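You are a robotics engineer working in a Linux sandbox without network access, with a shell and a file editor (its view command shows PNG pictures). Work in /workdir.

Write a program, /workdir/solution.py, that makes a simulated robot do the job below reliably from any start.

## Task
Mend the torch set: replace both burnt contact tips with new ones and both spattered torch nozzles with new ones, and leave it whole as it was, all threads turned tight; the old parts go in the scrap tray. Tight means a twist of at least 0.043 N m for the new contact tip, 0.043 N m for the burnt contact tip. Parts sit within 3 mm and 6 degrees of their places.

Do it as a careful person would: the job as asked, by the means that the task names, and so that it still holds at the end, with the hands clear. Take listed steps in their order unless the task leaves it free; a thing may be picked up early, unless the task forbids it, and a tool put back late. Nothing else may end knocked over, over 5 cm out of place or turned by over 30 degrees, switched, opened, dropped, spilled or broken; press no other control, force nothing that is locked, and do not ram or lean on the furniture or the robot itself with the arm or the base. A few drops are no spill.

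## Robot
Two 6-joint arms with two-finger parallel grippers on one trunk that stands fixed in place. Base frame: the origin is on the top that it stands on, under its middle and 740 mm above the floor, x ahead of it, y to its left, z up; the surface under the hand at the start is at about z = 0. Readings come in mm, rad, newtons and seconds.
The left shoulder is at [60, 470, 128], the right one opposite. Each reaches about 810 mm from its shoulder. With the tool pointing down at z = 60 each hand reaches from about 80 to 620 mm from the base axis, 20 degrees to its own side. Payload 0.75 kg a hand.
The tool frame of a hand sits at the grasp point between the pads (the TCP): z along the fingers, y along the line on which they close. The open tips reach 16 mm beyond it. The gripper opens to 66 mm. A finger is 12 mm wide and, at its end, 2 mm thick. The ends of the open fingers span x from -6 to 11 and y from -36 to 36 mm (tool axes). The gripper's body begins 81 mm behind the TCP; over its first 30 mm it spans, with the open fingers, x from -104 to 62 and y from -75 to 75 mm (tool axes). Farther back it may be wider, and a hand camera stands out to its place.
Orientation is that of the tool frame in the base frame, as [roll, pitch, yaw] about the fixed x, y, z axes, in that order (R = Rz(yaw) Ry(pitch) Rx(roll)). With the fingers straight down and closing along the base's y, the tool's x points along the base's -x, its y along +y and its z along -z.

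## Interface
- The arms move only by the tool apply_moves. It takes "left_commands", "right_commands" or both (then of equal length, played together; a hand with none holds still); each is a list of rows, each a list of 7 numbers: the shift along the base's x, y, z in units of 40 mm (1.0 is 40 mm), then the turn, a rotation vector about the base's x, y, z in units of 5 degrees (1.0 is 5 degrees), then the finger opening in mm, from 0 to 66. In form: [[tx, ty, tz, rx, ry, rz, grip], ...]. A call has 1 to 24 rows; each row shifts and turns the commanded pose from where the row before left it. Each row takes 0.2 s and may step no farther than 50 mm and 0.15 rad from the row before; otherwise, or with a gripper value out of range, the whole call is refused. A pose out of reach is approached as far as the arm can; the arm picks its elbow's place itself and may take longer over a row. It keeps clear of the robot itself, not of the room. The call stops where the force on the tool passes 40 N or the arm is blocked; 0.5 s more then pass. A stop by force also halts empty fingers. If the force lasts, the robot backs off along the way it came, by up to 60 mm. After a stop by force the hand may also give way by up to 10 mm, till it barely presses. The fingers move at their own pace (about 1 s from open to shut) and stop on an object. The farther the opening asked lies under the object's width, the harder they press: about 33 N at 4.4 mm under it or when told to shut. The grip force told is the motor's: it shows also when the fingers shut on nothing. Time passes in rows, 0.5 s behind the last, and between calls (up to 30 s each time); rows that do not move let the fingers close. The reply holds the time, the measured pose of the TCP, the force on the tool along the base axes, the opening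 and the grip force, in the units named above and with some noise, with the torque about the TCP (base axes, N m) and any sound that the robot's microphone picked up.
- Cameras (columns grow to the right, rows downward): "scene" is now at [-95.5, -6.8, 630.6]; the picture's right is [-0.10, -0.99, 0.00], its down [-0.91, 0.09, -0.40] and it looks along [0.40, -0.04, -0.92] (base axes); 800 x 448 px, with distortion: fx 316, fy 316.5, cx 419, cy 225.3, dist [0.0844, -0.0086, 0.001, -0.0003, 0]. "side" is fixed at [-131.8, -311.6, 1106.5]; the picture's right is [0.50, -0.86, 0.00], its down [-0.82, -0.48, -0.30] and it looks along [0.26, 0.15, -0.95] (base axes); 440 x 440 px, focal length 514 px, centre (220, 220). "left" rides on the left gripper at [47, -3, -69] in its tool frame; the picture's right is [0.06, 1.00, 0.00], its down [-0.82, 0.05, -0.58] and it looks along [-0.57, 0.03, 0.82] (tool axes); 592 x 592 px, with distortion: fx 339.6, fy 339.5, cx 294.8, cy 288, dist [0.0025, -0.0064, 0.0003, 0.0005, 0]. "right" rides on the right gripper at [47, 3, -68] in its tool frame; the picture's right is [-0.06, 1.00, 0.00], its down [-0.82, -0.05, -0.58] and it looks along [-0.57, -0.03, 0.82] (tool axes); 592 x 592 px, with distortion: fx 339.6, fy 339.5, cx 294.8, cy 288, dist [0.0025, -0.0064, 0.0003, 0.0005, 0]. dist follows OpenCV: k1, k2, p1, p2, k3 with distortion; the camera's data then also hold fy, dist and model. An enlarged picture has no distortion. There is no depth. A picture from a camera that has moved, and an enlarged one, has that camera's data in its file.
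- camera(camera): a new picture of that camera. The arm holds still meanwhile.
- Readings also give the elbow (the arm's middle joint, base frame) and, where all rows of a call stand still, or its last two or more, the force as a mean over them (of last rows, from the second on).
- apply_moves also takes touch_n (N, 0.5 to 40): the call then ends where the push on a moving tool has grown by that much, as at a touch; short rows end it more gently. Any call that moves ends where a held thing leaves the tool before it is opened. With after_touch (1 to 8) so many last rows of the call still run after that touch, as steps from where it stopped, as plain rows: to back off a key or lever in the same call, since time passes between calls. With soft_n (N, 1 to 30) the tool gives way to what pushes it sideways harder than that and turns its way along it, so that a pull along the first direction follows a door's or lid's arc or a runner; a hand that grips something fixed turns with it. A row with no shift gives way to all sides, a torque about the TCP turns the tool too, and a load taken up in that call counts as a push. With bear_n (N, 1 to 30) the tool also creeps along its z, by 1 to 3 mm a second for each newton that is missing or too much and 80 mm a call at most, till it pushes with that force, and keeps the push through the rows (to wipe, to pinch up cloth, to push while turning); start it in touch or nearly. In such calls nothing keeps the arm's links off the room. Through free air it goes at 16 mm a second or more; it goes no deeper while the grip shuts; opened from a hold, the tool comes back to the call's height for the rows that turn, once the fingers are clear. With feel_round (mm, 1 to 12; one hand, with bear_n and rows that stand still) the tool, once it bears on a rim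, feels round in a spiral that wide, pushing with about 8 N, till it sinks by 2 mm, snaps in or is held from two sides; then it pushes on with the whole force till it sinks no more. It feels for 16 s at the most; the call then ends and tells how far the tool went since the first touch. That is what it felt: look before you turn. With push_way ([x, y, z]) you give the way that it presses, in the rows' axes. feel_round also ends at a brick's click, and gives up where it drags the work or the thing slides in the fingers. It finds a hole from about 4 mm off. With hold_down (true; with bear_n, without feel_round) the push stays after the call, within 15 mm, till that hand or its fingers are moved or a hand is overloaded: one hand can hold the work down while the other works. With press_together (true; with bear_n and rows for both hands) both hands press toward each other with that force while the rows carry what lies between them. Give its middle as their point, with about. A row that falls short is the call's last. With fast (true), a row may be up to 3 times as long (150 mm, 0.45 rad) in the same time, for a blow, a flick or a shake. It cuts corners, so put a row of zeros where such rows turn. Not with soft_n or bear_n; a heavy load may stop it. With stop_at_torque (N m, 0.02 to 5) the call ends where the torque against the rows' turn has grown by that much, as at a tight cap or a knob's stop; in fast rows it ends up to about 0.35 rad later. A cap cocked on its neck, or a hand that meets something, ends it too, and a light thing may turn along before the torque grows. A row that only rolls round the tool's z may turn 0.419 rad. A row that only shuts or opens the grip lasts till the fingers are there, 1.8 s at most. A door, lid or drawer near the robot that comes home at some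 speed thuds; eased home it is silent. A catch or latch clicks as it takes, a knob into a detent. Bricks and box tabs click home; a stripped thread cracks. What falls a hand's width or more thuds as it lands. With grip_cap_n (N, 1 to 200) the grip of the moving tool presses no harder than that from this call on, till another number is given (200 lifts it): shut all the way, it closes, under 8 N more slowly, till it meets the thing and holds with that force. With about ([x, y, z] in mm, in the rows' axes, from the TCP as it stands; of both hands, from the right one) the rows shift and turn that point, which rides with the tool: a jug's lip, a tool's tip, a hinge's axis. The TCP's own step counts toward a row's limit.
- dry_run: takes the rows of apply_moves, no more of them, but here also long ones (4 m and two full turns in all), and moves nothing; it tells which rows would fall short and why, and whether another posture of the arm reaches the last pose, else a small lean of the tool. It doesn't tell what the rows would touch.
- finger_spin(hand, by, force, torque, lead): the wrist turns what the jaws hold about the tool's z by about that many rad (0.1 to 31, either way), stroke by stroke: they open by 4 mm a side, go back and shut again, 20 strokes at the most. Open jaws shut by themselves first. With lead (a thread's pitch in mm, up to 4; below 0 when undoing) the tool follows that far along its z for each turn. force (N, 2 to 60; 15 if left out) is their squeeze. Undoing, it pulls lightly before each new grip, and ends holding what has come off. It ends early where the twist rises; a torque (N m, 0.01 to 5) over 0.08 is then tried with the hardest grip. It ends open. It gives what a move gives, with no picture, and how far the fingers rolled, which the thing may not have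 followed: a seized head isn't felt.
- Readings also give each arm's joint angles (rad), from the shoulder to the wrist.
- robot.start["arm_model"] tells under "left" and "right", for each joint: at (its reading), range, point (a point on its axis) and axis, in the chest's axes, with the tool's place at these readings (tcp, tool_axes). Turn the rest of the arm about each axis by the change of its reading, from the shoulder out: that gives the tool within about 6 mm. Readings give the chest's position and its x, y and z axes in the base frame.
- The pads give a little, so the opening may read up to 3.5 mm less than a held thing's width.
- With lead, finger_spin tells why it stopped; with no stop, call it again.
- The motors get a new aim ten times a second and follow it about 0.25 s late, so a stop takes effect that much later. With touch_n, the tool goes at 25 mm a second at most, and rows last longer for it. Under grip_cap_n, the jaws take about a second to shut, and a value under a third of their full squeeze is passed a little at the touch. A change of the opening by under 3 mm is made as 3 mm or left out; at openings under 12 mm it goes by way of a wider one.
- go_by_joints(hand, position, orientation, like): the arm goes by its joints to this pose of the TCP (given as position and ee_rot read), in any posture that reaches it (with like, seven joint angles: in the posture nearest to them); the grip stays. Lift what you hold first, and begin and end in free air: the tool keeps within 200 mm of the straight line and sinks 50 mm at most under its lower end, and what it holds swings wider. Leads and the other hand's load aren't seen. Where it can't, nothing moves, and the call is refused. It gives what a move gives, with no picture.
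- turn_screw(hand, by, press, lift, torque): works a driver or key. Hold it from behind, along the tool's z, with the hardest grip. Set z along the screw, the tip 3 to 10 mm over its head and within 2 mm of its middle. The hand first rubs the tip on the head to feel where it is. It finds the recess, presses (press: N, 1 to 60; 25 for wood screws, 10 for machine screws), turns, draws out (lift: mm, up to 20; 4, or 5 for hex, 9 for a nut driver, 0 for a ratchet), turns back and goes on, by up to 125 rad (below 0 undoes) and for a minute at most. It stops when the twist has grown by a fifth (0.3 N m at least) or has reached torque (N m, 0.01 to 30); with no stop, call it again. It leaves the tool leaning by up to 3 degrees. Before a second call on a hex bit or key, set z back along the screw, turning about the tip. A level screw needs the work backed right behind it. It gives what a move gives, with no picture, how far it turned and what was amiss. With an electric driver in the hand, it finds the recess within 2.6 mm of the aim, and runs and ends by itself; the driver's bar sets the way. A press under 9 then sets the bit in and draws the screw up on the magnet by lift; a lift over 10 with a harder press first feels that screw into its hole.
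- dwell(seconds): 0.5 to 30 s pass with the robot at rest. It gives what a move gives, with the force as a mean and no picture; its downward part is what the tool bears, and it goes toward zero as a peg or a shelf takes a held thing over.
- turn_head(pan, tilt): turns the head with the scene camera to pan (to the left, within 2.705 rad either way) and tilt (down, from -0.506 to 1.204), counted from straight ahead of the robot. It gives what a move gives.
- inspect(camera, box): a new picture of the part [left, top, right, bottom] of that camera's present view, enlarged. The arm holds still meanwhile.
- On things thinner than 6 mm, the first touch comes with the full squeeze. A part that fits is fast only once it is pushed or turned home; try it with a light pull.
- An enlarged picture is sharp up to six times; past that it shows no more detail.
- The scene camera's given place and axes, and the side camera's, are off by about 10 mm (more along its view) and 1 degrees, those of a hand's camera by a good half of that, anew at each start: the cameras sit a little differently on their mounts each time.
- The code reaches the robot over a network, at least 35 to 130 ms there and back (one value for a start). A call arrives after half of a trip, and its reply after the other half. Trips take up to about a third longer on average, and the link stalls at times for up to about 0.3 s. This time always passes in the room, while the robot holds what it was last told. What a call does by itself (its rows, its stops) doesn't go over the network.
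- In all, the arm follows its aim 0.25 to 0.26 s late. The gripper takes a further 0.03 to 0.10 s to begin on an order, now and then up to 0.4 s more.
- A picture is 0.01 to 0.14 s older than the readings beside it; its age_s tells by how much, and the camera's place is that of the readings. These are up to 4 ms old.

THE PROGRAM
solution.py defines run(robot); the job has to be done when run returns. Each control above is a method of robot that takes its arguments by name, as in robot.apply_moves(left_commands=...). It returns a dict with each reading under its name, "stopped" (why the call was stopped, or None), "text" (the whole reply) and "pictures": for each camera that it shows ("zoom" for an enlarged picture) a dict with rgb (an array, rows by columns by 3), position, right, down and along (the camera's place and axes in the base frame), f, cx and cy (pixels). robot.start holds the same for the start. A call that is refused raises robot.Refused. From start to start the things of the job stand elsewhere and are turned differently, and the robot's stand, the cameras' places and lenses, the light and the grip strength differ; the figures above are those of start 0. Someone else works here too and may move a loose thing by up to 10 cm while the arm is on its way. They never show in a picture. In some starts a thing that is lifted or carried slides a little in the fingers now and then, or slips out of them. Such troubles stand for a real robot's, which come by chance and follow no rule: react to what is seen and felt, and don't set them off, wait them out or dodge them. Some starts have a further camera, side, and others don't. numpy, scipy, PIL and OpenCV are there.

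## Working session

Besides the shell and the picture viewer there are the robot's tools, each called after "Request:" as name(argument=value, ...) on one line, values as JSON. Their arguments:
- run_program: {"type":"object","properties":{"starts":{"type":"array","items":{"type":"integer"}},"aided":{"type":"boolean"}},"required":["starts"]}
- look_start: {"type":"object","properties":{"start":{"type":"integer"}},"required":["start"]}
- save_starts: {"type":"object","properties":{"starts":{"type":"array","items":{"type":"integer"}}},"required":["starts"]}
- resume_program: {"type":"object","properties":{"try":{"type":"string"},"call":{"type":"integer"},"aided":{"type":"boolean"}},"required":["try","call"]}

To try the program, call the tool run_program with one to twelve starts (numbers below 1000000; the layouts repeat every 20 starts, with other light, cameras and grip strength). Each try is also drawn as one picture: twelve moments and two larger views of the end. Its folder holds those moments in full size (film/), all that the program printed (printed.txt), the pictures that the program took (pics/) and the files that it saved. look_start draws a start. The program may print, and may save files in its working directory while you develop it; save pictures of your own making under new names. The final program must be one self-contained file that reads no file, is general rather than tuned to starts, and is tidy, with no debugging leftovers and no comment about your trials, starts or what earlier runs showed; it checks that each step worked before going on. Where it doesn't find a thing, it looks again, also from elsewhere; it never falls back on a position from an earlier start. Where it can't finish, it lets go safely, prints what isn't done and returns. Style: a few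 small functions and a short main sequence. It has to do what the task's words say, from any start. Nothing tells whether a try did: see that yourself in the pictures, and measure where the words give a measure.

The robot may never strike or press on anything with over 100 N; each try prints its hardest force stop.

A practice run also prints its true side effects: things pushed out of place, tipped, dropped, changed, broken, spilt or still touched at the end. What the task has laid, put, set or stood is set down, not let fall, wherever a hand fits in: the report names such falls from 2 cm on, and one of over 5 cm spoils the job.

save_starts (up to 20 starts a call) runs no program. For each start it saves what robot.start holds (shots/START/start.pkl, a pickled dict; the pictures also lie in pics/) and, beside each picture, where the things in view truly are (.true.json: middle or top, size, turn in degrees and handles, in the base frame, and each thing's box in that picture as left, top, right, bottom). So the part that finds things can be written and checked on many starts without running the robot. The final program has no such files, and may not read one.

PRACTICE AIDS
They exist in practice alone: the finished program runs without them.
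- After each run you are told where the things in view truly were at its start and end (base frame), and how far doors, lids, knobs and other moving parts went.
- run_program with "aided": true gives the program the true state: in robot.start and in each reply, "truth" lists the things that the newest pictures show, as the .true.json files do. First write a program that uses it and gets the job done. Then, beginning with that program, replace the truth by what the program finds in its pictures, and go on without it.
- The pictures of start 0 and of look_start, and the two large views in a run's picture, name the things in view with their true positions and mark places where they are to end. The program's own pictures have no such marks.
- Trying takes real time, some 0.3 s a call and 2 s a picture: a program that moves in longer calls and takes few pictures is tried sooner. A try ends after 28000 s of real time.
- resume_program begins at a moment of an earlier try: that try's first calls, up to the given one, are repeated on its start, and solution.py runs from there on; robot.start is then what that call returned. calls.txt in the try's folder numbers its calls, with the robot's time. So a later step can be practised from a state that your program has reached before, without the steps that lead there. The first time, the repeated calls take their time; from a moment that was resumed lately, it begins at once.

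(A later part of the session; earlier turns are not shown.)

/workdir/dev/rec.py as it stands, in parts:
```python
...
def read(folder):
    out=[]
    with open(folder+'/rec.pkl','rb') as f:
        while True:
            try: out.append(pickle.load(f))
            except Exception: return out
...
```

Request:
run_program(starts=[316,4020,4021,4022,4023,4024,4025,4026,4027,4028,4029,4030], aided=true)

```text
start 316: the program ran to its end; ended at 1148 s after 683 calls; force stops 0; side effects: none; picture: runs/036_start316/film.png
truly, at the start (base frame, mm): new contact tip middle [216.0, -358.0, 5.0], turned -51.0 degrees; new torch nozzle middle [9.0, -96.0, 13.0], turned 101.0 degrees; new contact tip middle [48.0, -82.0, 5.0], turned 136.0 degrees; new torch nozzle middle [115.0, -136.0, 22.0], turned 114.0 degrees; burnt contact tip middle [147.0, 15.0, 149.0], turned -90.0 degrees; burnt contact tip middle [147.0, -135.0, 149.0], turned -90.0 degrees; spattered torch nozzle middle [147.0, 15.0, 135.0], turned -90.0 degrees; spattered torch nozzle middle [147.0, -135.0, 135.0], turned -90.0 degrees; scrap tray top [25.0, 247.0, 4.0], turned -85.0 degrees; torch neck leaflet middle [394.0, -161.0, 133.0], turned -75.0 degrees; tripod work light middle [99.0, 856.0, -40.0], turned 90.0 degrees
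truly, at the end (base frame, mm): new contact tip middle [147.0, -135.0, 149.0], turned -172.0 degrees; new torch nozzle middle [147.0, -135.0, 135.0], turned -148.0 degrees; new contact tip middle [147.0, 15.0, 149.0], turned 105.0 degrees; new torch nozzle middle [147.0, 15.0, 135.0], turned -44.0 degrees; burnt contact tip middle [32.0, 205.0, 20.0], turned 8.0 degrees; burnt contact tip middle [27.0, 249.0, 20.0], turned 71.0 degrees; spattered torch nozzle middle [-15.0, 202.0, 34.0], turned -119.0 degrees; spattered torch nozzle middle [74.0, 254.0, 34.0], turned -28.0 degrees; scrap tray top [25.0, 246.0, 4.0], turned -85.0 degrees; tripod work light middle [99.0, 856.0, -40.0], turned 90.0 degrees; torch neck leaflet middle [394.0, -161.0, 133.0], turned -75.0 degrees
renew: the contact tip is no longer where it was

start 4020: the program ran to its end; ended at 979 s after 577 calls; force stops 0; side effects: none; picture: runs/036_start4020/film.png
truly, at the start (base frame, mm): new contact tip middle [266.0, -418.0, 5.0], turned -3.0 degrees; new torch nozzle middle [65.0, -224.0, 13.0], turned 151.0 degrees; new contact tip middle [232.0, -341.0, 5.0], turned 101.0 degrees; new torch nozzle middle [220.0, -262.0, 13.0], turned -6.0 degrees; burnt contact tip middle [147.0, 15.0, 149.0], turned -90.0 degrees; burnt contact tip middle [147.0, -135.0, 149.0], turned -90.0 degrees; spattered torch nozzle middle [147.0, 15.0, 135.0], turned -90.0 degrees; spattered torch nozzle middle [147.0, -135.0, 135.0], turned -90.0 degrees; scrap tray top [24.0, 219.0, 4.0], turned -84.0 degrees; tripod work light middle [99.0, 856.0, -40.0], turned 90.0 degrees
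truly, at the end (base frame, mm): new contact tip middle [147.0, 15.0, 149.0], turned -38.0 degrees; new torch nozzle middle [147.0, 15.0, 135.0], turned -38.0 degrees; new contact tip middle [147.0, -135.0, 149.0], turned -64.0 degrees; new torch nozzle middle [147.0, -135.0, 135.0], turned -142.0 degrees; burnt contact tip middle [-18.0, 260.0, 20.0], turned -25.0 degrees; burnt contact tip middle [80.0, 175.0, 20.0], turned -25.0 degrees; spattered torch nozzle middle [-14.0, 170.0, 34.0], turned -118.0 degrees; spattered torch nozzle middle [33.0, 219.0, 34.0], turned -150.0 degrees; scrap tray top [24.0, 219.0, 4.0], turned -85.0 degrees; tripod work light middle [99.0, 856.0, -40.0], turned 90.0 degrees

start 4021: the program ran to its end; ended at 1026 s after 625 calls; force stops 0; side effects: none; picture: runs/036_start4021/film.png
truly, at the start (base frame, mm): new contact tip middle [133.0, -221.0, 5.0], turned 129.0 degrees; new torch nozzle middle [103.0, -16.0, 13.0], turned -114.0 degrees; new contact tip middle [21.0, -317.0, 5.0], turned -45.0 degrees; new torch nozzle middle [274.0, -13.0, 12.0], turned -23.0 degrees; burnt contact tip middle [197.0, 15.0, 149.0], turned -90.0 degrees; burnt contact tip middle [197.0, -135.0, 149.0], turned -90.0 degrees; spattered torch nozzle middle [197.0, 15.0, 135.0], turned -90.0 degrees; spattered torch nozzle middle [197.0, -135.0, 135.0], turned -90.0 degrees; scrap tray top [177.0, 222.0, 4.0], turned -88.0 degrees; tripod work light middle [149.0, 856.0, -40.0], turned 90.0 degrees; scrap tray middle [177.0, 222.0, 15.0], turned -88.0 degrees
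truly, at the end (base frame, mm): new contact tip middle [197.0, -135.0, 149.0], turned -19.0 degrees; new torch nozzle middle [197.0, -135.0, 135.0], turned -74.0 degrees; new contact tip middle [197.0, 15.0, 149.0], turned -31.0 degrees; new torch nozzle middle [197.0, 15.0, 135.0], turned -163.0 degrees; burnt contact tip middle [184.0, 266.0, 20.0], turned 40.0 degrees; burnt contact tip middle [141.0, 218.0, 20.0], turned 6.0 degrees; spattered torch nozzle middle [140.0, 177.0, 34.0], turned -121.0 degrees; spattered torch nozzle middle [232.0, 224.0, 34.0], turned -27.0 degrees; scrap tray top [177.0, 222.0, 4.0], turned -88.0 degrees; tripod work light middle [149.0, 856.0, -40.0], turned 90.0 degrees; scrap tray middle [177.0, 222.0, 15.0], turned -88.0 degrees

start 4022: the program ran to its end; ended at 961 s after 592 calls; force stops 0; side effects: none; picture: runs/036_start4022/film.png
truly, at the start (base frame, mm): new contact tip middle [53.0, -249.0, 5.0], turned 101.0 degrees; new torch nozzle middle [115.0, -84.0, 13.0], turned -107.0 degrees; new contact tip middle [40.0, -73.0, 5.0], turned -140.0 degrees; new torch nozzle middle [24.0, -185.0, 13.0], turned -173.0 degrees; burnt contact tip middle [197.0, 15.0, 149.0], turned -90.0 degrees; burnt contact tip middle [197.0, -135.0, 149.0], turned -90.0 degrees; spattered torch nozzle middle [197.0, 15.0, 135.0], turned -90.0 degrees; spattered torch nozzle middle [197.0, -135.0, 135.0], turned -90.0 degrees; scrap tray top [104.0, 196.0, 4.0], turned -67.0 degrees; tripod work light middle [149.0, 856.0, -40.0], turned 90.0 degrees
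truly, at the end (base frame, mm): new contact tip middle [197.0, -135.0, 149.0], turned -23.0 degrees; new torch nozzle middle [197.0, 15.0, 135.0], turned 155.0 degrees; new contact tip middle [197.0, 15.0, 149.0], turned 58.0 degrees; new torch nozzle middle [197.0, -135.0, 135.0], turned -68.0 degrees; burnt contact tip middle [151.0, 214.0, 20.0], turned 13.0 degrees; burnt contact tip middle [172.0, 174.0, 20.0], turned 8.0 degrees; spattered torch nozzle middle [88.0, 137.0, 34.0], turned -121.0 degrees; spattered torch nozzle middle [115.0, 200.0, 34.0], turned -147.0 degrees; scrap tray top [104.0, 196.0, 4.0], turned -67.0 degrees; tripod work light middle [149.0, 856.0, -40.0], turned 90.0 degrees

start 4023: the program ran to its end; ended at 958 s after 587 calls; force stops 0; side effects: none; picture: runs/036_start4023/film.png
truly, at the start (base frame, mm): new contact tip middle [293.0, -127.0, 5.0], turned 169.0 degrees; new torch nozzle middle [83.0, 12.0, 13.0], turned -6.0 degrees; new contact tip middle [94.0, -122.0, 5.0], turned 21.0 degrees; new torch nozzle middle [237.0, -277.0, 13.0], turned 10.0 degrees; burnt contact tip middle [197.0, 65.0, 149.0], turned -90.0 degrees; burnt contact tip middle [197.0, -85.0, 149.0], turned -90.0 degrees; spattered torch nozzle middle [197.0, 65.0, 135.0], turned -90.0 degrees; spattered torch nozzle middle [197.0, -85.0, 135.0], turned -90.0 degrees; scrap tray top [117.0, 259.0, 4.0], turned -79.0 degrees; torch neck leaflet middle [438.0, 83.0, 133.0], turned -90.0 degrees; scrap tray middle [117.0, 259.0, 15.0], turned -79.0 degrees
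truly, at the end (base frame, mm): new contact tip middle [197.0, 65.0, 149.0], turned -158.0 degrees; new torch nozzle middle [197.0, 65.0, 135.0], turned -176.0 degrees; new contact tip middle [197.0, -85.0, 149.0], turned -41.0 degrees; new torch nozzle middle [197.0, -85.0, 135.0], turned -146.0 degrees; burnt contact tip middle [84.0, 205.0, 20.0], turned 132.0 degrees; burnt contact tip middle [78.0, 249.0, 20.0], turned -49.0 degrees; spattered torch nozzle middle [132.0, 216.0, 34.0], turned -119.0 degrees; spattered torch nozzle middle [169.0, 266.0, 34.0], turned -148.0 degrees; scrap tray top [117.0, 258.0, 4.0], turned -79.0 degrees; scrap tray middle [117.0, 258.0, 15.0], turned -79.0 degrees; tripod work light middle [149.0, 906.0, -40.0], turned 90.0 degrees

start 4024: the program ran to its end; ended at 918 s after 556 calls; force stops 0; side effects: none; picture: runs/036_start4024/film.png
truly, at the start (base frame, mm): new contact tip middle [231.0, -53.0, 5.0], turned 154.0 degrees; new torch nozzle middle [150.0, -247.0, 12.0], turned -85.0 degrees; new contact tip middle [34.0, -163.0, 5.0], turned 57.0 degrees; new torch nozzle middle [126.0, -220.0, 12.0], turned -57.0 degrees; burnt contact tip middle [147.0, 15.0, 149.0], turned -90.0 degrees; burnt contact tip middle [147.0, -135.0, 149.0], turned -90.0 degrees; spattered torch nozzle middle [147.0, 15.0, 135.0], turned -90.0 degrees; spattered torch nozzle middle [147.0, -135.0, 135.0], turned -90.0 degrees; scrap tray top [100.0, 203.0, 4.0], turned -63.0 degrees; torch neck leaflet middle [378.0, -167.0, 133.0], turned -95.0 degrees; tripod work light middle [99.0, 856.0, -40.0], turned 90.0 degrees
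truly, at the end (base frame, mm): new contact tip middle [147.0, -135.0, 149.0], turned -177.0 degrees; new torch nozzle middle [147.0, -135.0, 135.0], turned 139.0 degrees; new contact tip middle [147.0, 15.0, 149.0], turned -127.0 degrees; new torch nozzle middle [147.0, 15.0, 135.0], turned -18.0 degrees; burnt contact tip middle [38.0, 220.0, 20.0], turned 10.0 degrees; burnt contact tip middle [80.0, 142.0, 20.0], turned 70.0 degrees; spattered torch nozzle middle [162.0, 183.0, 34.0], turned -88.0 degrees; spattered torch nozzle middle [97.0, 202.0, 34.0], turned -150.0 degrees; scrap tray top [100.0, 203.0, 4.0], turned -63.0 degrees; tripod work light middle [99.0, 856.0, -40.0], turned 90.0 degrees; torch neck leaflet middle [378.0, -167.0, 133.0], turned -95.0 degrees; scrap tray middle [100.0, 203.0, 15.0], turned -63.0 degrees

start 4025: the program ran to its end; ended at 952 s after 562 calls; force stops 0; side effects: none; picture: runs/036_start4025/film.png
truly, at the start (base frame, mm): new contact tip middle [21.0, -193.0, 5.0], turned 165.0 degrees; new torch nozzle middle [188.0, -84.0, 22.0], turned -75.0 degrees; new contact tip middle [257.0, -277.0, 5.0], turned 17.0 degrees; new torch nozzle middle [59.0, -113.0, 13.0], turned 109.0 degrees; burnt contact tip middle [147.0, 15.0, 149.0], turned -90.0 degrees; burnt contact tip middle [147.0, -135.0, 149.0], turned -90.0 degrees; spattered torch nozzle middle [147.0, 15.0, 135.0], turned -90.0 degrees; spattered torch nozzle middle [147.0, -135.0, 135.0], turned -90.0 degrees; scrap tray top [146.0, 272.0, 4.0], turned -72.0 degrees; scrap tray middle [146.0, 272.0, 15.0], turned -72.0 degrees; tripod work light middle [99.0, 856.0, -40.0], turned 90.0 degrees
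truly, at the end (base frame, mm): new contact tip middle [147.0, 15.0, 149.0], turned -82.0 degrees; new torch nozzle middle [147.0, 15.0, 135.0], turned -57.0 degrees; new contact tip middle [147.0, -135.0, 149.0], turned -40.0 degrees; new torch nozzle middle [147.0, -135.0, 135.0], turned -59.0 degrees; burnt contact tip middle [206.0, 243.0, 20.0], turned 34.0 degrees; burnt contact tip middle [108.0, 258.0, 20.0], turned 138.0 degrees; spattered torch nozzle middle [164.0, 227.0, 34.0], turned -88.0 degrees; spattered torch nozzle middle [189.0, 270.0, 17.0], turned 168.0 degrees; scrap tray top [146.0, 271.0, 4.0], turned -72.0 degrees; scrap tray middle [146.0, 271.0, 15.0], turned -72.0 degrees; tripod work light middle [99.0, 856.0, -40.0], turned 90.0 degrees

start 4026: the program ran to its end; ended at 1006 s after 601 calls; force stops 0; side effects: none; picture: runs/036_start4026/film.png
truly, at the start (base frame, mm): new contact tip middle [173.0, -243.0, 5.0], turned 24.0 degrees; new torch nozzle middle [222.0, -142.0, 13.0], turned 9.0 degrees; new contact tip middle [3.0, -153.0, 5.0], turned 142.0 degrees; new torch nozzle middle [241.0, -54.0, 13.0], turned 178.0 degrees; burnt contact tip middle [147.0, 15.0, 149.0], turned -90.0 degrees; burnt contact tip middle [147.0, -135.0, 149.0], turned -90.0 degrees; spattered torch nozzle middle [147.0, 15.0, 135.0], turned -90.0 degrees; spattered torch nozzle middle [147.0, -135.0, 135.0], turned -90.0 degrees; scrap tray top [120.0, 234.0, 4.0], turned -80.0 degrees; torch neck leaflet middle [415.0, -98.0, 133.0], turned -81.0 degrees; tripod work light middle [99.0, 856.0, -40.0], turned 90.0 degrees; scrap tray middle [120.0, 234.0, 15.0], turned -80.0 degrees
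truly, at the end (base frame, mm): new contact tip middle [147.0, -135.0, 149.0], turned -45.0 degrees; new torch nozzle middle [147.0, 15.0, 135.0], turned -58.0 degrees; new contact tip middle [147.0, 15.0, 149.0], turned -17.0 degrees; new torch nozzle middle [147.0, -135.0, 135.0], turned -51.0 degrees; burnt contact tip middle [179.0, 197.0, 20.0], turned 160.0 degrees; burnt contact tip middle [84.0, 226.0, 20.0], turned 10.0 degrees; spattered torch nozzle middle [130.0, 186.0, 34.0], turned -85.0 degrees; spattered torch nozzle middle [169.0, 243.0, 34.0], turned -120.0 degrees; scrap tray top [120.0, 234.0, 4.0], turned -80.0 degrees; tripod work light middle [99.0, 856.0, -40.0], turned 90.0 degrees; scrap tray middle [120.0, 234.0, 15.0], turned -80.0 degrees

start 4027: the program ran to its end; ended at 1217 s after 765 calls; force stops 0; side effects: none; picture: runs/036_start4027/film.png
truly, at the start (base frame, mm): new contact tip middle [107.0, -135.0, 5.0], turned -86.0 degrees; new torch nozzle middle [40.0, -166.0, 13.0], turned 66.0 degrees; new contact tip middle [31.0, -299.0, 5.0], turned -2.0 degrees; new torch nozzle middle [32.0, -237.0, 13.0], turned -161.0 degrees; burnt contact tip middle [197.0, 65.0, 149.0], turned -90.0 degrees; burnt contact tip middle [197.0, -85.0, 149.0], turned -90.0 degrees; spattered torch nozzle middle [197.0, 65.0, 135.0], turned -90.0 degrees; spattered torch nozzle middle [197.0, -85.0, 135.0], turned -90.0 degrees; scrap tray top [141.0, 252.0, 4.0], turned -80.0 degrees; scrap tray middle [141.0, 252.0, 15.0], turned -80.0 degrees
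truly, at the end (base frame, mm): new contact tip middle [197.0, -85.0, 149.0], turned -116.0 degrees; new torch nozzle middle [198.0, 65.0, 135.0], turned 93.0 degrees; new contact tip middle [197.0, 65.0, 149.0], turned -57.0 degrees; new torch nozzle middle [197.0, -85.0, 135.0], turned 91.0 degrees; burnt contact tip middle [195.0, 215.0, 20.0], turned 158.0 degrees; burnt contact tip middle [153.0, 206.0, 20.0], turned -25.0 degrees; spattered torch nozzle middle [109.0, 198.0, 34.0], turned -121.0 degrees; spattered torch nozzle middle [190.0, 261.0, 34.0], turned -150.0 degrees; scrap tray top [141.0, 252.0, 4.0], turned -80.0 degrees; scrap tray middle [141.0, 252.0, 15.0], turned -80.0 degrees; tripod work light middle [149.0, 906.0, -40.0], turned 90.0 degrees
renew: the right arm stopped in row 4 (right hand): the held thing left the tool
renew: the right arm stopped in row 20 (right hand): the held thing left the tool
renew: the right hand does not get to the nozzle

start 4028: the program ran to its end; ended at 1039 s after 591 calls; force stops 0; side effects: none; picture: runs/036_start4028/film.png
truly, at the start (base frame, mm): new contact tip middle [259.0, -353.0, 5.0], turned 22.0 degrees; new torch nozzle middle [75.0, -234.0, 13.0], turned 89.0 degrees; new contact tip middle [98.0, -179.0, 5.0], turned -86.0 degrees; new torch nozzle middle [253.0, -392.0, 13.0], turned 164.0 degrees; burnt contact tip middle [197.0, 15.0, 149.0], turned -90.0 degrees; burnt contact tip middle [197.0, -135.0, 149.0], turned -90.0 degrees; spattered torch nozzle middle [197.0, 15.0, 135.0], turned -90.0 degrees; spattered torch nozzle middle [197.0, -135.0, 135.0], turned -90.0 degrees; scrap tray top [176.0, 237.0, 4.0], turned -60.0 degrees; torch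 neck leaflet middle [469.0, -80.0, 133.0], turned -81.0 degrees; tripod work light middle [149.0, 856.0, -40.0], turned 90.0 degrees; scrap tray middle [176.0, 237.0, 15.0], turned -60.0 degrees
truly, at the end (base frame, mm): new contact tip middle [197.0, 15.0, 149.0], turned -98.0 degrees; new torch nozzle middle [197.0, -135.0, 135.0], turned -81.0 degrees; new contact tip middle [197.0, -135.0, 149.0], turned 157.0 degrees; new torch nozzle middle [197.0, 15.0, 135.0], turned 131.0 degrees; burnt contact tip middle [185.0, 237.0, 20.0], turned 162.0 degrees; burnt contact tip middle [148.0, 217.0, 20.0], turned 8.0 degrees; spattered torch nozzle middle [167.0, 179.0, 34.0], turned 0.0 degrees; spattered torch nozzle middle [223.0, 261.0, 34.0], turned -119.0 degrees; scrap tray top [176.0, 237.0, 4.0], turned -60.0 degrees; tripod work light middle [149.0, 856.0, -40.0], turned 90.0 degrees; scrap tray middle [176.0, 237.0, 15.0], turned -60.0 degrees

start 4029: the program ran to its end; ended at 936 s after 566 calls; force stops 0; side effects: none; picture: runs/036_start4029/film.png
truly, at the start (base frame, mm): new contact tip middle [252.0, -215.0, 5.0], turned 119.0 degrees; new torch nozzle middle [93.0, -136.0, 13.0], turned -180.0 degrees; new contact tip middle [117.0, -78.0, 5.0], turned -180.0 degrees; new torch nozzle middle [52.0, -255.0, 13.0], turned -124.0 degrees; burnt contact tip middle [197.0, 65.0, 149.0], turned -90.0 degrees; burnt contact tip middle [197.0, -85.0, 149.0], turned -90.0 degrees; spattered torch nozzle middle [197.0, 65.0, 135.0], turned -90.0 degrees; spattered torch nozzle middle [197.0, -85.0, 135.0], turned -90.0 degrees; scrap tray top [162.0, 258.0, 4.0], turned -81.0 degrees; torch neck leaflet middle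 [441.0, -105.0, 133.0], turned -103.0 degrees; scrap tray middle [162.0, 258.0, 15.0], turned -81.0 degrees
truly, at the end (base frame, mm): new contact tip middle [197.0, -85.0, 149.0], turned -180.0 degrees; new torch nozzle middle [197.0, 65.0, 135.0], turned 175.0 degrees; new contact tip middle [197.0, 65.0, 149.0], turned -118.0 degrees; new torch nozzle middle [197.0, -85.0, 135.0], turned -144.0 degrees; burnt contact tip middle [125.0, 251.0, 20.0], turned 136.0 degrees; burnt contact tip middle [133.0, 207.0, 20.0], turned 93.0 degrees; spattered torch nozzle middle [220.0, 223.0, 34.0], turned -93.0 degrees; spattered torch nozzle middle [168.0, 261.0, 34.0], turned -148.0 degrees; scrap tray top [163.0, 257.0, 4.0], turned -81.0 degrees; scrap tray middle [163.0, 257.0, 15.0], turned -81.0 degrees; tripod work light middle [149.0, 906.0, -40.0], turned 90.0 degrees

start 4030: the program ran to its end; ended at 1075 s after 626 calls; force stops 0; side effects: none; picture: runs/036_start4030/film.png
truly, at the start (base frame, mm): new contact tip middle [277.0, -208.0, 5.0], turned 136.0 degrees; new torch nozzle middle [48.0, -102.0, 13.0], turned 86.0 degrees; new contact tip middle [315.0, -75.0, 5.0], turned -60.0 degrees; new torch nozzle middle [211.0, 26.0, 23.0], turned 88.0 degrees; burnt contact tip middle [197.0, 115.0, 149.0], turned -90.0 degrees; burnt contact tip middle [197.0, -35.0, 149.0], turned -90.0 degrees; spattered torch nozzle middle [197.0, 115.0, 135.0], turned -90.0 degrees; spattered torch nozzle middle [197.0, -35.0, 135.0], turned -90.0 degrees; scrap tray top [118.0, 263.0, 4.0], turned -61.0 degrees; torch neck leaflet middle [442.0, -22.0, 133.0], turned -90.0 degrees; scrap tray middle [118.0, 263.0, 15.0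], turned -61.0 degrees
truly, at the end (base frame, mm): new contact tip middle [197.0, -35.0, 149.0], turned -156.0 degrees; new torch nozzle middle [197.0, -35.0, 135.0], turned -69.0 degrees; new contact tip middle [197.0, 115.0, 149.0], turned -54.0 degrees; new torch nozzle middle [197.0, 115.0, 135.0], turned -37.0 degrees; burnt contact tip middle [148.0, 228.0, 20.0], turned 157.0 degrees; burnt contact tip middle [126.0, 264.0, 20.0], turned 137.0 degrees; spattered torch nozzle middle [186.0, 249.0, 34.0], turned -120.0 degrees; spattered torch nozzle middle [111.0, 204.0, 34.0], turned -29.0 degrees; scrap tray top [118.0, 263.0, 4.0], turned -61.0 degrees; scrap tray middle [118.0, 263.0, 15.0], turned -61.0 degrees
```

```bash
cd /workdir; f=runs/036_start4027/log.txt; grep -n "TROUBLE\|heard" $f | cut -c1-150; n=$(grep -n "does not get" $f | head -1 | cut -d: -f1); sed -n "$((n-24)),$((n+22))p" $f | grep -v "travel" | cut -c1-220; echo; grep -n "creep\|> discard\|> scrap\|heard" runs/036_start4025/log.txt | head -18 | cut -c1-140
```

```text
63:56 t83    TEXT heard: pop
99:85 t140    TEXT heard: pop
494:468 t799     TROUBLE glide the right arm stopped in row 4 (right hand): the held thing left the tool
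542:500 t852     TEXT heard: thud
543:501 t852     TROUBLE travel the right arm stopped in row 20 (right hand): the held thing left the tool
620:569 t963    TEXT heard: snap
652:608 t1012     TROUBLE grab the right hand does not get to the nozzle
756:756 t1204    TEXT heard: snap
577 t974  > renew left nozzle
577 t974   > survey 
578 t974    fit 0.50 [ 1.7  0.8 -0.  -0.   0.   0.2] at [155.5 247.6  -0. ]
578 t974    fit 0.50 [-0.9 -1.5 -0.   0.  -0.  -0.3] at [ 156.5 -279.4   -0. ]
580 t974    fit 1.00 [ 0.8 -4.6  1.8 -0.  -3.4  0. ] at [  6.1 -78.9   7.9]
580 t974    fit 0.61 [-0.7 -4.  -1.4  1.5 -3.5  0. ] at [  6.5 -78.9   8.5]
580 t974   survey tray [155.5 247.6  -0. ] holder [ 156.5 -279.4   -0. ] leaflet [383.5  85.4   0. ] n[  5.4 -78.4  11.9][-1.   0.2  0. ]
581 t974   fit 0.67 [ 0.4 -0.  -0.1 -0.   0.  -0. ] at [203.4  59.1   0.1]
581 t974   > search 
584 t974   plan none
593 t974   plan room 0.7 right [  5.4 -78.4  11.9] toolz [-0.   0.3 -0.9] w 25.0 o 35 skew 15 cost 3.4
594 t974   plan room 2.2 left [  5.4 -78.4  11.9] toolz [-0.2  0.1 -1. ] w 25.0 o 42 skew 20 cost 1.5
598 t974   plan room 2.8 right [  5.4 -78.4  11.9] toolz [-0.4  0.3 -0.9] w 25.0 o 42 skew 20 cost 1.6
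598 t974   > pick 
602 t999     glide r [ 42.9 -95.6  59.7] miss [ 0.6  0.5 -0.3] 0.3 dq [ 1.  0. -1. -4. -4.  7.] F [-0.4, -2.1, -0.4]
603 t999    fit 0.97 [-1.   1.1  1.8 -0.6  0.1  0. ] at [  3.9 -77.   13. ]
603 t999    fit 0.55 [ 1.1  1.   0.4 -1.6 -0.9 -0. ] at [  6.1 -77.4  12.8]
603 t999    > grab 
605 t1002     glide r [ 34.1 -89.3  45. ] miss [0.1 1.5 1. ] 0.4 dq [ 1. -1. -2.  1. -5.  3.] F [-0.2, -0.5, 0.5]
606 t1003     glide r [ 34.1 -89.3  45. ] miss [ 0.1 -0.7 -0.8] 0.4 dq [ 1.  1.  0. -4.  1. -1.] F [0.9, 0.9, -0.3]
607 t1008     glide r [ 22.6 -81.9  21.7] miss [ 7.3 -3.3 13.6] 0.4 dq [-22. -37.  -6. -43.  45.  27.] F [0.3, 1.1, -0.5]
608 t1012     glide r [ 22.6 -81.9  21.7] miss [ 8.1 -5.3 12.6] 0.4 dq [-24. -40.   2. -40.  42.  22.] F [0.8, -0.4, -2.2]
608 t1012     creep r miss [ 8.1 -5.3 12.6] F [0.8, -0.4, -2.2]
608 t1012     TROUBLE grab the right hand does not get to the nozzle
608 t1012  > renew left nozzle
608 t1012   > free_hands 
611 t1017    glide r [ 49.8 -99.1  73.4] miss [ 8.1 -3.6 12.1] 0.5 dq [-26. -26. -15. -25.  50.   6.] F [0.0, 2.0, -0.4]
612 t1019     glide r [  57.9 -102.7  208.8] miss [ 8.5 -4.6 12.7] 0.3 dq [-26. -15. -27.  -8.  47.  -3.] F [-1.1, 0.3, -0.1]
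615 t1027     glide r [ 260. -470.  335.] miss [-0.6 -1.  -0.9] 0.6 dq [-4. -0.  3. -1.  1.  4.] F [-1.1, 1.0, -0.7]
615 t1027   > survey 
616 t1027    fit 0.50 [ 1.6  0.6 -0.  -0.   0.   0.2] at [155.5 247.9  -0. ]
616 t1027    fit 0.50 [-1.  -1.5 -0.   0.  -0.  -0.3] at [ 156.5 -279.    -0. ]
618 t1027    fit 1.00 [ 0.7 -4.8  0.3  0.2 -3.4  0. ] at [  6.1 -78.5   7.7]
618 t1027    fit 0.65 [-0.6 -4.1  0.1  0.9 -3.5  0. ] at [  6.5 -78.5   8.4]
618 t1027   survey tray [155.5 247.9  -0. ] holder [ 156.5 -279.    -0. ] leaflet [382.2  88.9   0. ] n[  5.5 -78.   11.6][-1.   0.2 -0. ]
619 t1027   fit 0.12 [-0.  -4.4 -4.7  2.1 -0.2  0. ] at [203.3  55.1 130.3]
619 t1027   fit 0.00 [ 0.  0.  0. -0.  0. -0.] at [203.4  59.5 147. ]
619 t1027   check left nozzle new False
619 t1027   > survey 
620 t1027    fit 0.50 [ 1.7  0.6 -0.  -0.   0.   0.1] at [155.6 247.9  -0. ]
620 t1027    fit 0.50 [-0.9 -1.5 -0.   0.  -0.  -0.3] at [ 156.5 -278.9   -0. ]
622 t1027    fit 0.99 [ 0.9 -4.7  1.8 -0.  -3.4  0. ] at [  6.1 -78.5   7.8]
622 t1027    fit 0.60 [-0.8 -3.9 -1.4  1.1 -3.5  0. ] at [  6.5 -78.5   8.6]
622 t1027   survey tray [155.6 247.9  -0. ] holder [ 156.5 -278.9   -0. ] leaflet [383.4  85.8   0. ] n[  5.4 -78.   11.7][-1.   0.2  0. ]
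623 t1027   fit 0.67 [ 0.   0.  -0.1 -0.   0.  -0. ] at [203.3  59.5   0.1]

51:46 t57  > scrap right nozzle
61:55 t78    creep l miss [-0.4 -0.6 -1.3] F [0.1, -1.1, -0.9]
63:57 t83    TEXT heard: pop
65:57 t83   > discard 
73:65 t100    creep l miss [ 0.3 -2.2 34.5] F [0.3, 0.5, -0.8]
90:77 t111  > scrap left nozzle
99:85 t132    creep l miss [-0.3  0.6  0.4] F [0.2, -1.5, -0.2]
101:87 t136    TEXT heard: pop
103:87 t136   > discard 
108:93 t152    creep l miss [ 0.7 -1.8  1.3] F [-0.3, 0.2, 3.9]
125:105 t164  > scrap right contact tip
167:154 t257    creep l miss [-1.  -0.4 -0.1] F [0.1, -1.2, -0.3]
170:156 t260   > discard 
176:163 t279    creep l miss [ 0.7 -0.7  1.2] F [0.2, 0.4, -0.7]
193:175 t290  > scrap left contact tip
231:218 t373    creep l miss [ 0.4 -0.3 -0.1] F [1.2, -3.1, 1.1]
234:220 t376   > discard 
240:227 t393    creep l miss [ 1.1 -1.5  0.9] F [-1.1, 2.8, 6.2]
```

```bash
cd /workdir; sed -n 65,76p runs/036_start4025/log.txt | cut -c1-230; cd dev; python3 - <<'E'
import rec,numpy as np
for run,ns in (('036_start4025',range(62,68)),('036_start4027',range(606,610))):
    R=rec.read('/workdir/runs/'+run)
    for n in ns:
        nm,k,r=R[n]; rows=k.get('left_commands') or k.get('right_commands')
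        print(n,nm,rows and (len(rows),(np.sum(rows,0)[:3]*40).round(1)),{a:b for a,b in k.items() if 'commands' not in a and a!='like'})
        side='left' if '4025' in run else 'right'
        print('    ',[l for l in r['text'].split('\n') if not l.startswith(('left_','right_','chest','head','time'))],r.get(side+'_position'),r.get(side+'_contact_force'),r.get('time'))
E
```

```text
57 t83   > discard 
57 t83    > travel left [168.9 284.2  87.9] z [ 0.1  0.8 -0.6] q [-1.3  0.2  2.   0.4  1.6  0.3]
60 t92     glide l [168.9 284.2  87.9] miss [-0.6 -1.2 -0.2] 0.3 dq [-0.  2. -4. -4.  1. -1.] F [-0.5, -0.4, -1.8]
61 t92    fit 0.76 [ 0.3 -0.2 -0.  -0.   0.  -0.3] at [127.4 274.9  -0. ]
62 t97    STOP stopped in row 20 (left hand): the force on the tool changed by as much as was asked; the commanded pose now lies on the row's line, as far along as the tool got
63 t98    glide l [168.9 284.2  27.4] miss [ 0.3 -2.3 34.5] 0.4 dq [ -0. -85. -24.  -2.  98.  32.] F [0.2, -0.4, 0.1]
64 t99    STOP stopped in row 4 (left hand): the force on the tool changed by as much as was asked; the commanded pose now lies on the row's line, as far along as the tool got
65 t100    glide l [168.9 284.2  27.4] miss [ 0.3 -2.2 34.5] 0.4 dq [ -1. -84. -25.  -1.  99.  30.] F [0.3, 0.5, -0.8]
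65 t100    creep l miss [ 0.3 -2.2 34.5] F [0.3, 0.5, -0.8]
67 t104    glide l [163.1 248.1  91. ] miss [-0.4 -0.5  0.5] 0.2 dq [ 1. -1. -3. -3.  2.  1.] F [-0.1, -0.2, 0.1]
67 t104    > survey 
67 t104     > travel left [260. 470. 335.] z [-0.  0. -1.] q [-0.  -0.4  1.6  0.   1.9 -0. ]
62 apply_moves (24, array([ -0.6,   2.3, -43.6])) {'touch_n': 10}
     ["left joints allow a turn about the tool's z of: [2.618, -3.316]", "stopped in row 20 (left hand): the force on the tool changed by as much as was asked; the commanded pose now lies on the row's line, as far along as the tool got"] [186.1, 269.9, 55.6] [-0.6, 1.2, 0.7] 97.2
63 go_by_joints None {'hand': 'left', 'position': [187.23522481908014, 266.76168175489875, 60.96095624763882], 'orientation': [3.088133487387035, -0.8133747647501463, 1.409652676099586]}
     [] [186.1, 269.8, 55.7] [0.2, -0.4, 0.1] 98.0
64 apply_moves (24, array([ -0.8,   5.6, -39.7])) {'touch_n': 10}
     ["left joints allow a turn about the tool's z of: [2.618, -3.316]", "stopped in row 4 (left hand): the force on the tool changed by as much as was asked; the commanded pose now lies on the row's line, as far along as the tool got"] [186.1, 269.9, 55.6] [0.0, -0.3, 3.0] 99.4
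65 go_by_joints None {'hand': 'left', 'position': [187.23131492616739, 266.7600202394503, 60.958904167388795], 'orientation': [3.084194952019097, -0.8153388677534209, 1.4116276614194807]}
     [] [186.1, 269.9, 55.7] [0.3, 0.5, -0.8] 100.2
66 apply_moves (1, array([0., 0., 0.])) {}
     ["left joints allow a turn about the tool's z of: [2.618, -3.316]"] [186.1, 269.8, 55.7] [0.3, -1.0, -0.9] 101.2
67 apply_moves (9, array([ -6.5, -33.2,  30.3])) {}
     ["left joints allow a turn about the tool's z of: [2.618, -3.316]"] [179.5, 235.5, 85.3] [-0.1, -0.2, 0.1] 103.5
606 apply_moves (4, array([ 0. , -0.2, -0.1])) {}
     ["right joints allow a turn about the tool's z of: [2.443, -0.873]"] [25.3, -82.4, 42.6] [0.9, 0.9, -0.3] 1003.4
607 apply_moves (20, array([-11.8,   7.8, -23. ])) {'touch_n': 10}
     ["right joints allow a turn about the tool's z of: [1.745, 0.0]"] [20.9, -77.6, 33.7] [0.3, 1.1, -0.5] 1008.3
608 apply_moves (13, array([-0., -0., -0.])) {'touch_n': 10}
     ["right joints allow a turn about the tool's z of: [1.745, 0.0]"] [21.7, -79.6, 32.7] [0.8, -0.4, -2.2] 1011.9
609 dwell None {'seconds': 1}
     [] [21.7, -79.4, 32.9] [0.8, -1.0, 0.2] 1013.5
```

```bash
cat > /workdir/solution.py <<'E'
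def run(robot):
    robot.camera(camera='left')
    robot.inspect(camera='scene', box=[200,130,440,330])
    try: robot.inspect(camera='side', box=[30,80,250,300])
    except Exception as e: print(e)
    print([ (t.get('name'),t.get('middle')) for t in robot.start.get('truth',[]) if 'spatt' in str(t.get('name'))])
E
```

```text
(no output)
```

Request:
resume_program(try="runs/036_start4025", call=65, aided=true)

```text
start 4025: the program ran to its end; ended at 100 s after 3 calls; force stops 0; side effects: old nozzle1 is still touched; picture: runs/037_start4025/film.png
truly, at the start (base frame, mm): new contact tip middle [21.0, -193.0, 5.0], turned 165.0 degrees; new torch nozzle middle [188.0, -84.0, 22.0], turned -75.0 degrees; new contact tip middle [257.0, -277.0, 5.0], turned 17.0 degrees; new torch nozzle middle [59.0, -113.0, 13.0], turned 109.0 degrees; burnt contact tip middle [147.0, 15.0, 149.0], turned -90.0 degrees; burnt contact tip middle [147.0, -135.0, 149.0], turned -90.0 degrees; spattered torch nozzle middle [147.0, 15.0, 135.0], turned -90.0 degrees; spattered torch nozzle middle [147.0, -135.0, 135.0], turned -90.0 degrees; scrap tray top [146.0, 272.0, 4.0], turned -72.0 degrees; scrap tray middle [146.0, 272.0, 15.0], turned -72.0 degrees; tripod work light middle [99.0, 856.0, -40.0], turned 90.0 degrees
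truly, at the end (base frame, mm): new contact tip middle [21.0, -193.0, 5.0], turned 165.0 degrees; new torch nozzle middle [188.0, -84.0, 22.0], turned -75.0 degrees; new contact tip middle [257.0, -277.0, 5.0], turned 17.0 degrees; new torch nozzle middle [59.0, -113.0, 13.0], turned 109.0 degrees; burnt contact tip middle [147.0, 15.0, 149.0], turned -90.0 degrees; burnt contact tip middle [147.0, -135.0, 149.0], turned -90.0 degrees; spattered torch nozzle middle [147.0, 15.0, 135.0], turned -90.0 degrees; spattered torch nozzle middle [194.0, 286.0, 36.0], turned 142.0 degrees; scrap tray top [146.0, 272.0, 4.0], turned -72.0 degrees; scrap tray middle [146.0, 272.0, 15.0], turned -72.0 degrees; torch neck leaflet middle [436.0, 63.0, 133.0], turned -78.0 degrees
[('spattered torch nozzle', None), ('spattered torch nozzle', None)]
```

```bash
cd /workdir/runs/037_start4025; python3 - <<'E'
import cv2,glob,numpy as np
fs=sorted(glob.glob('pics/*.png'))[-3:]; print(fs)
ims=[cv2.imread(f) for f in fs]
ims=[cv2.resize(i,(int(i.shape[1]*440/i.shape[0]),440)) for i in ims]
cv2.imwrite('/workdir/dev/m.png',np.uint8(255*(np.hstack(ims)/255)**.7))
E
```

```text
['pics/082_left.png', 'pics/083_zoom.png', 'pics/084_zoom.png']
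```

View /workdir/dev/m.png

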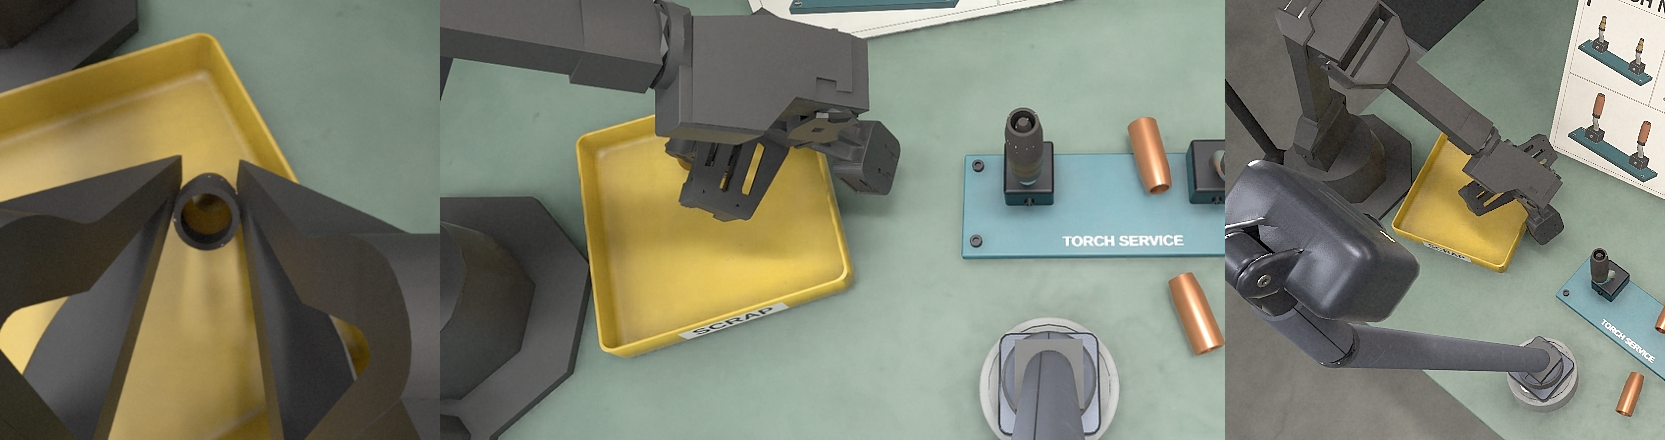

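```bash
cd /workdir/dev; printf "import sys\nsys.path.insert(0,'/workdir/dev')\nimport rec\ndef run(robot):\n    rec.go(robot)\n" > /workdir/solution.py; df -h /workdir | tail -1; du -sh /workdir/runs
```

```text
/dev/vda        252G   23G   59G  28% /
21G	/workdir/runs
```

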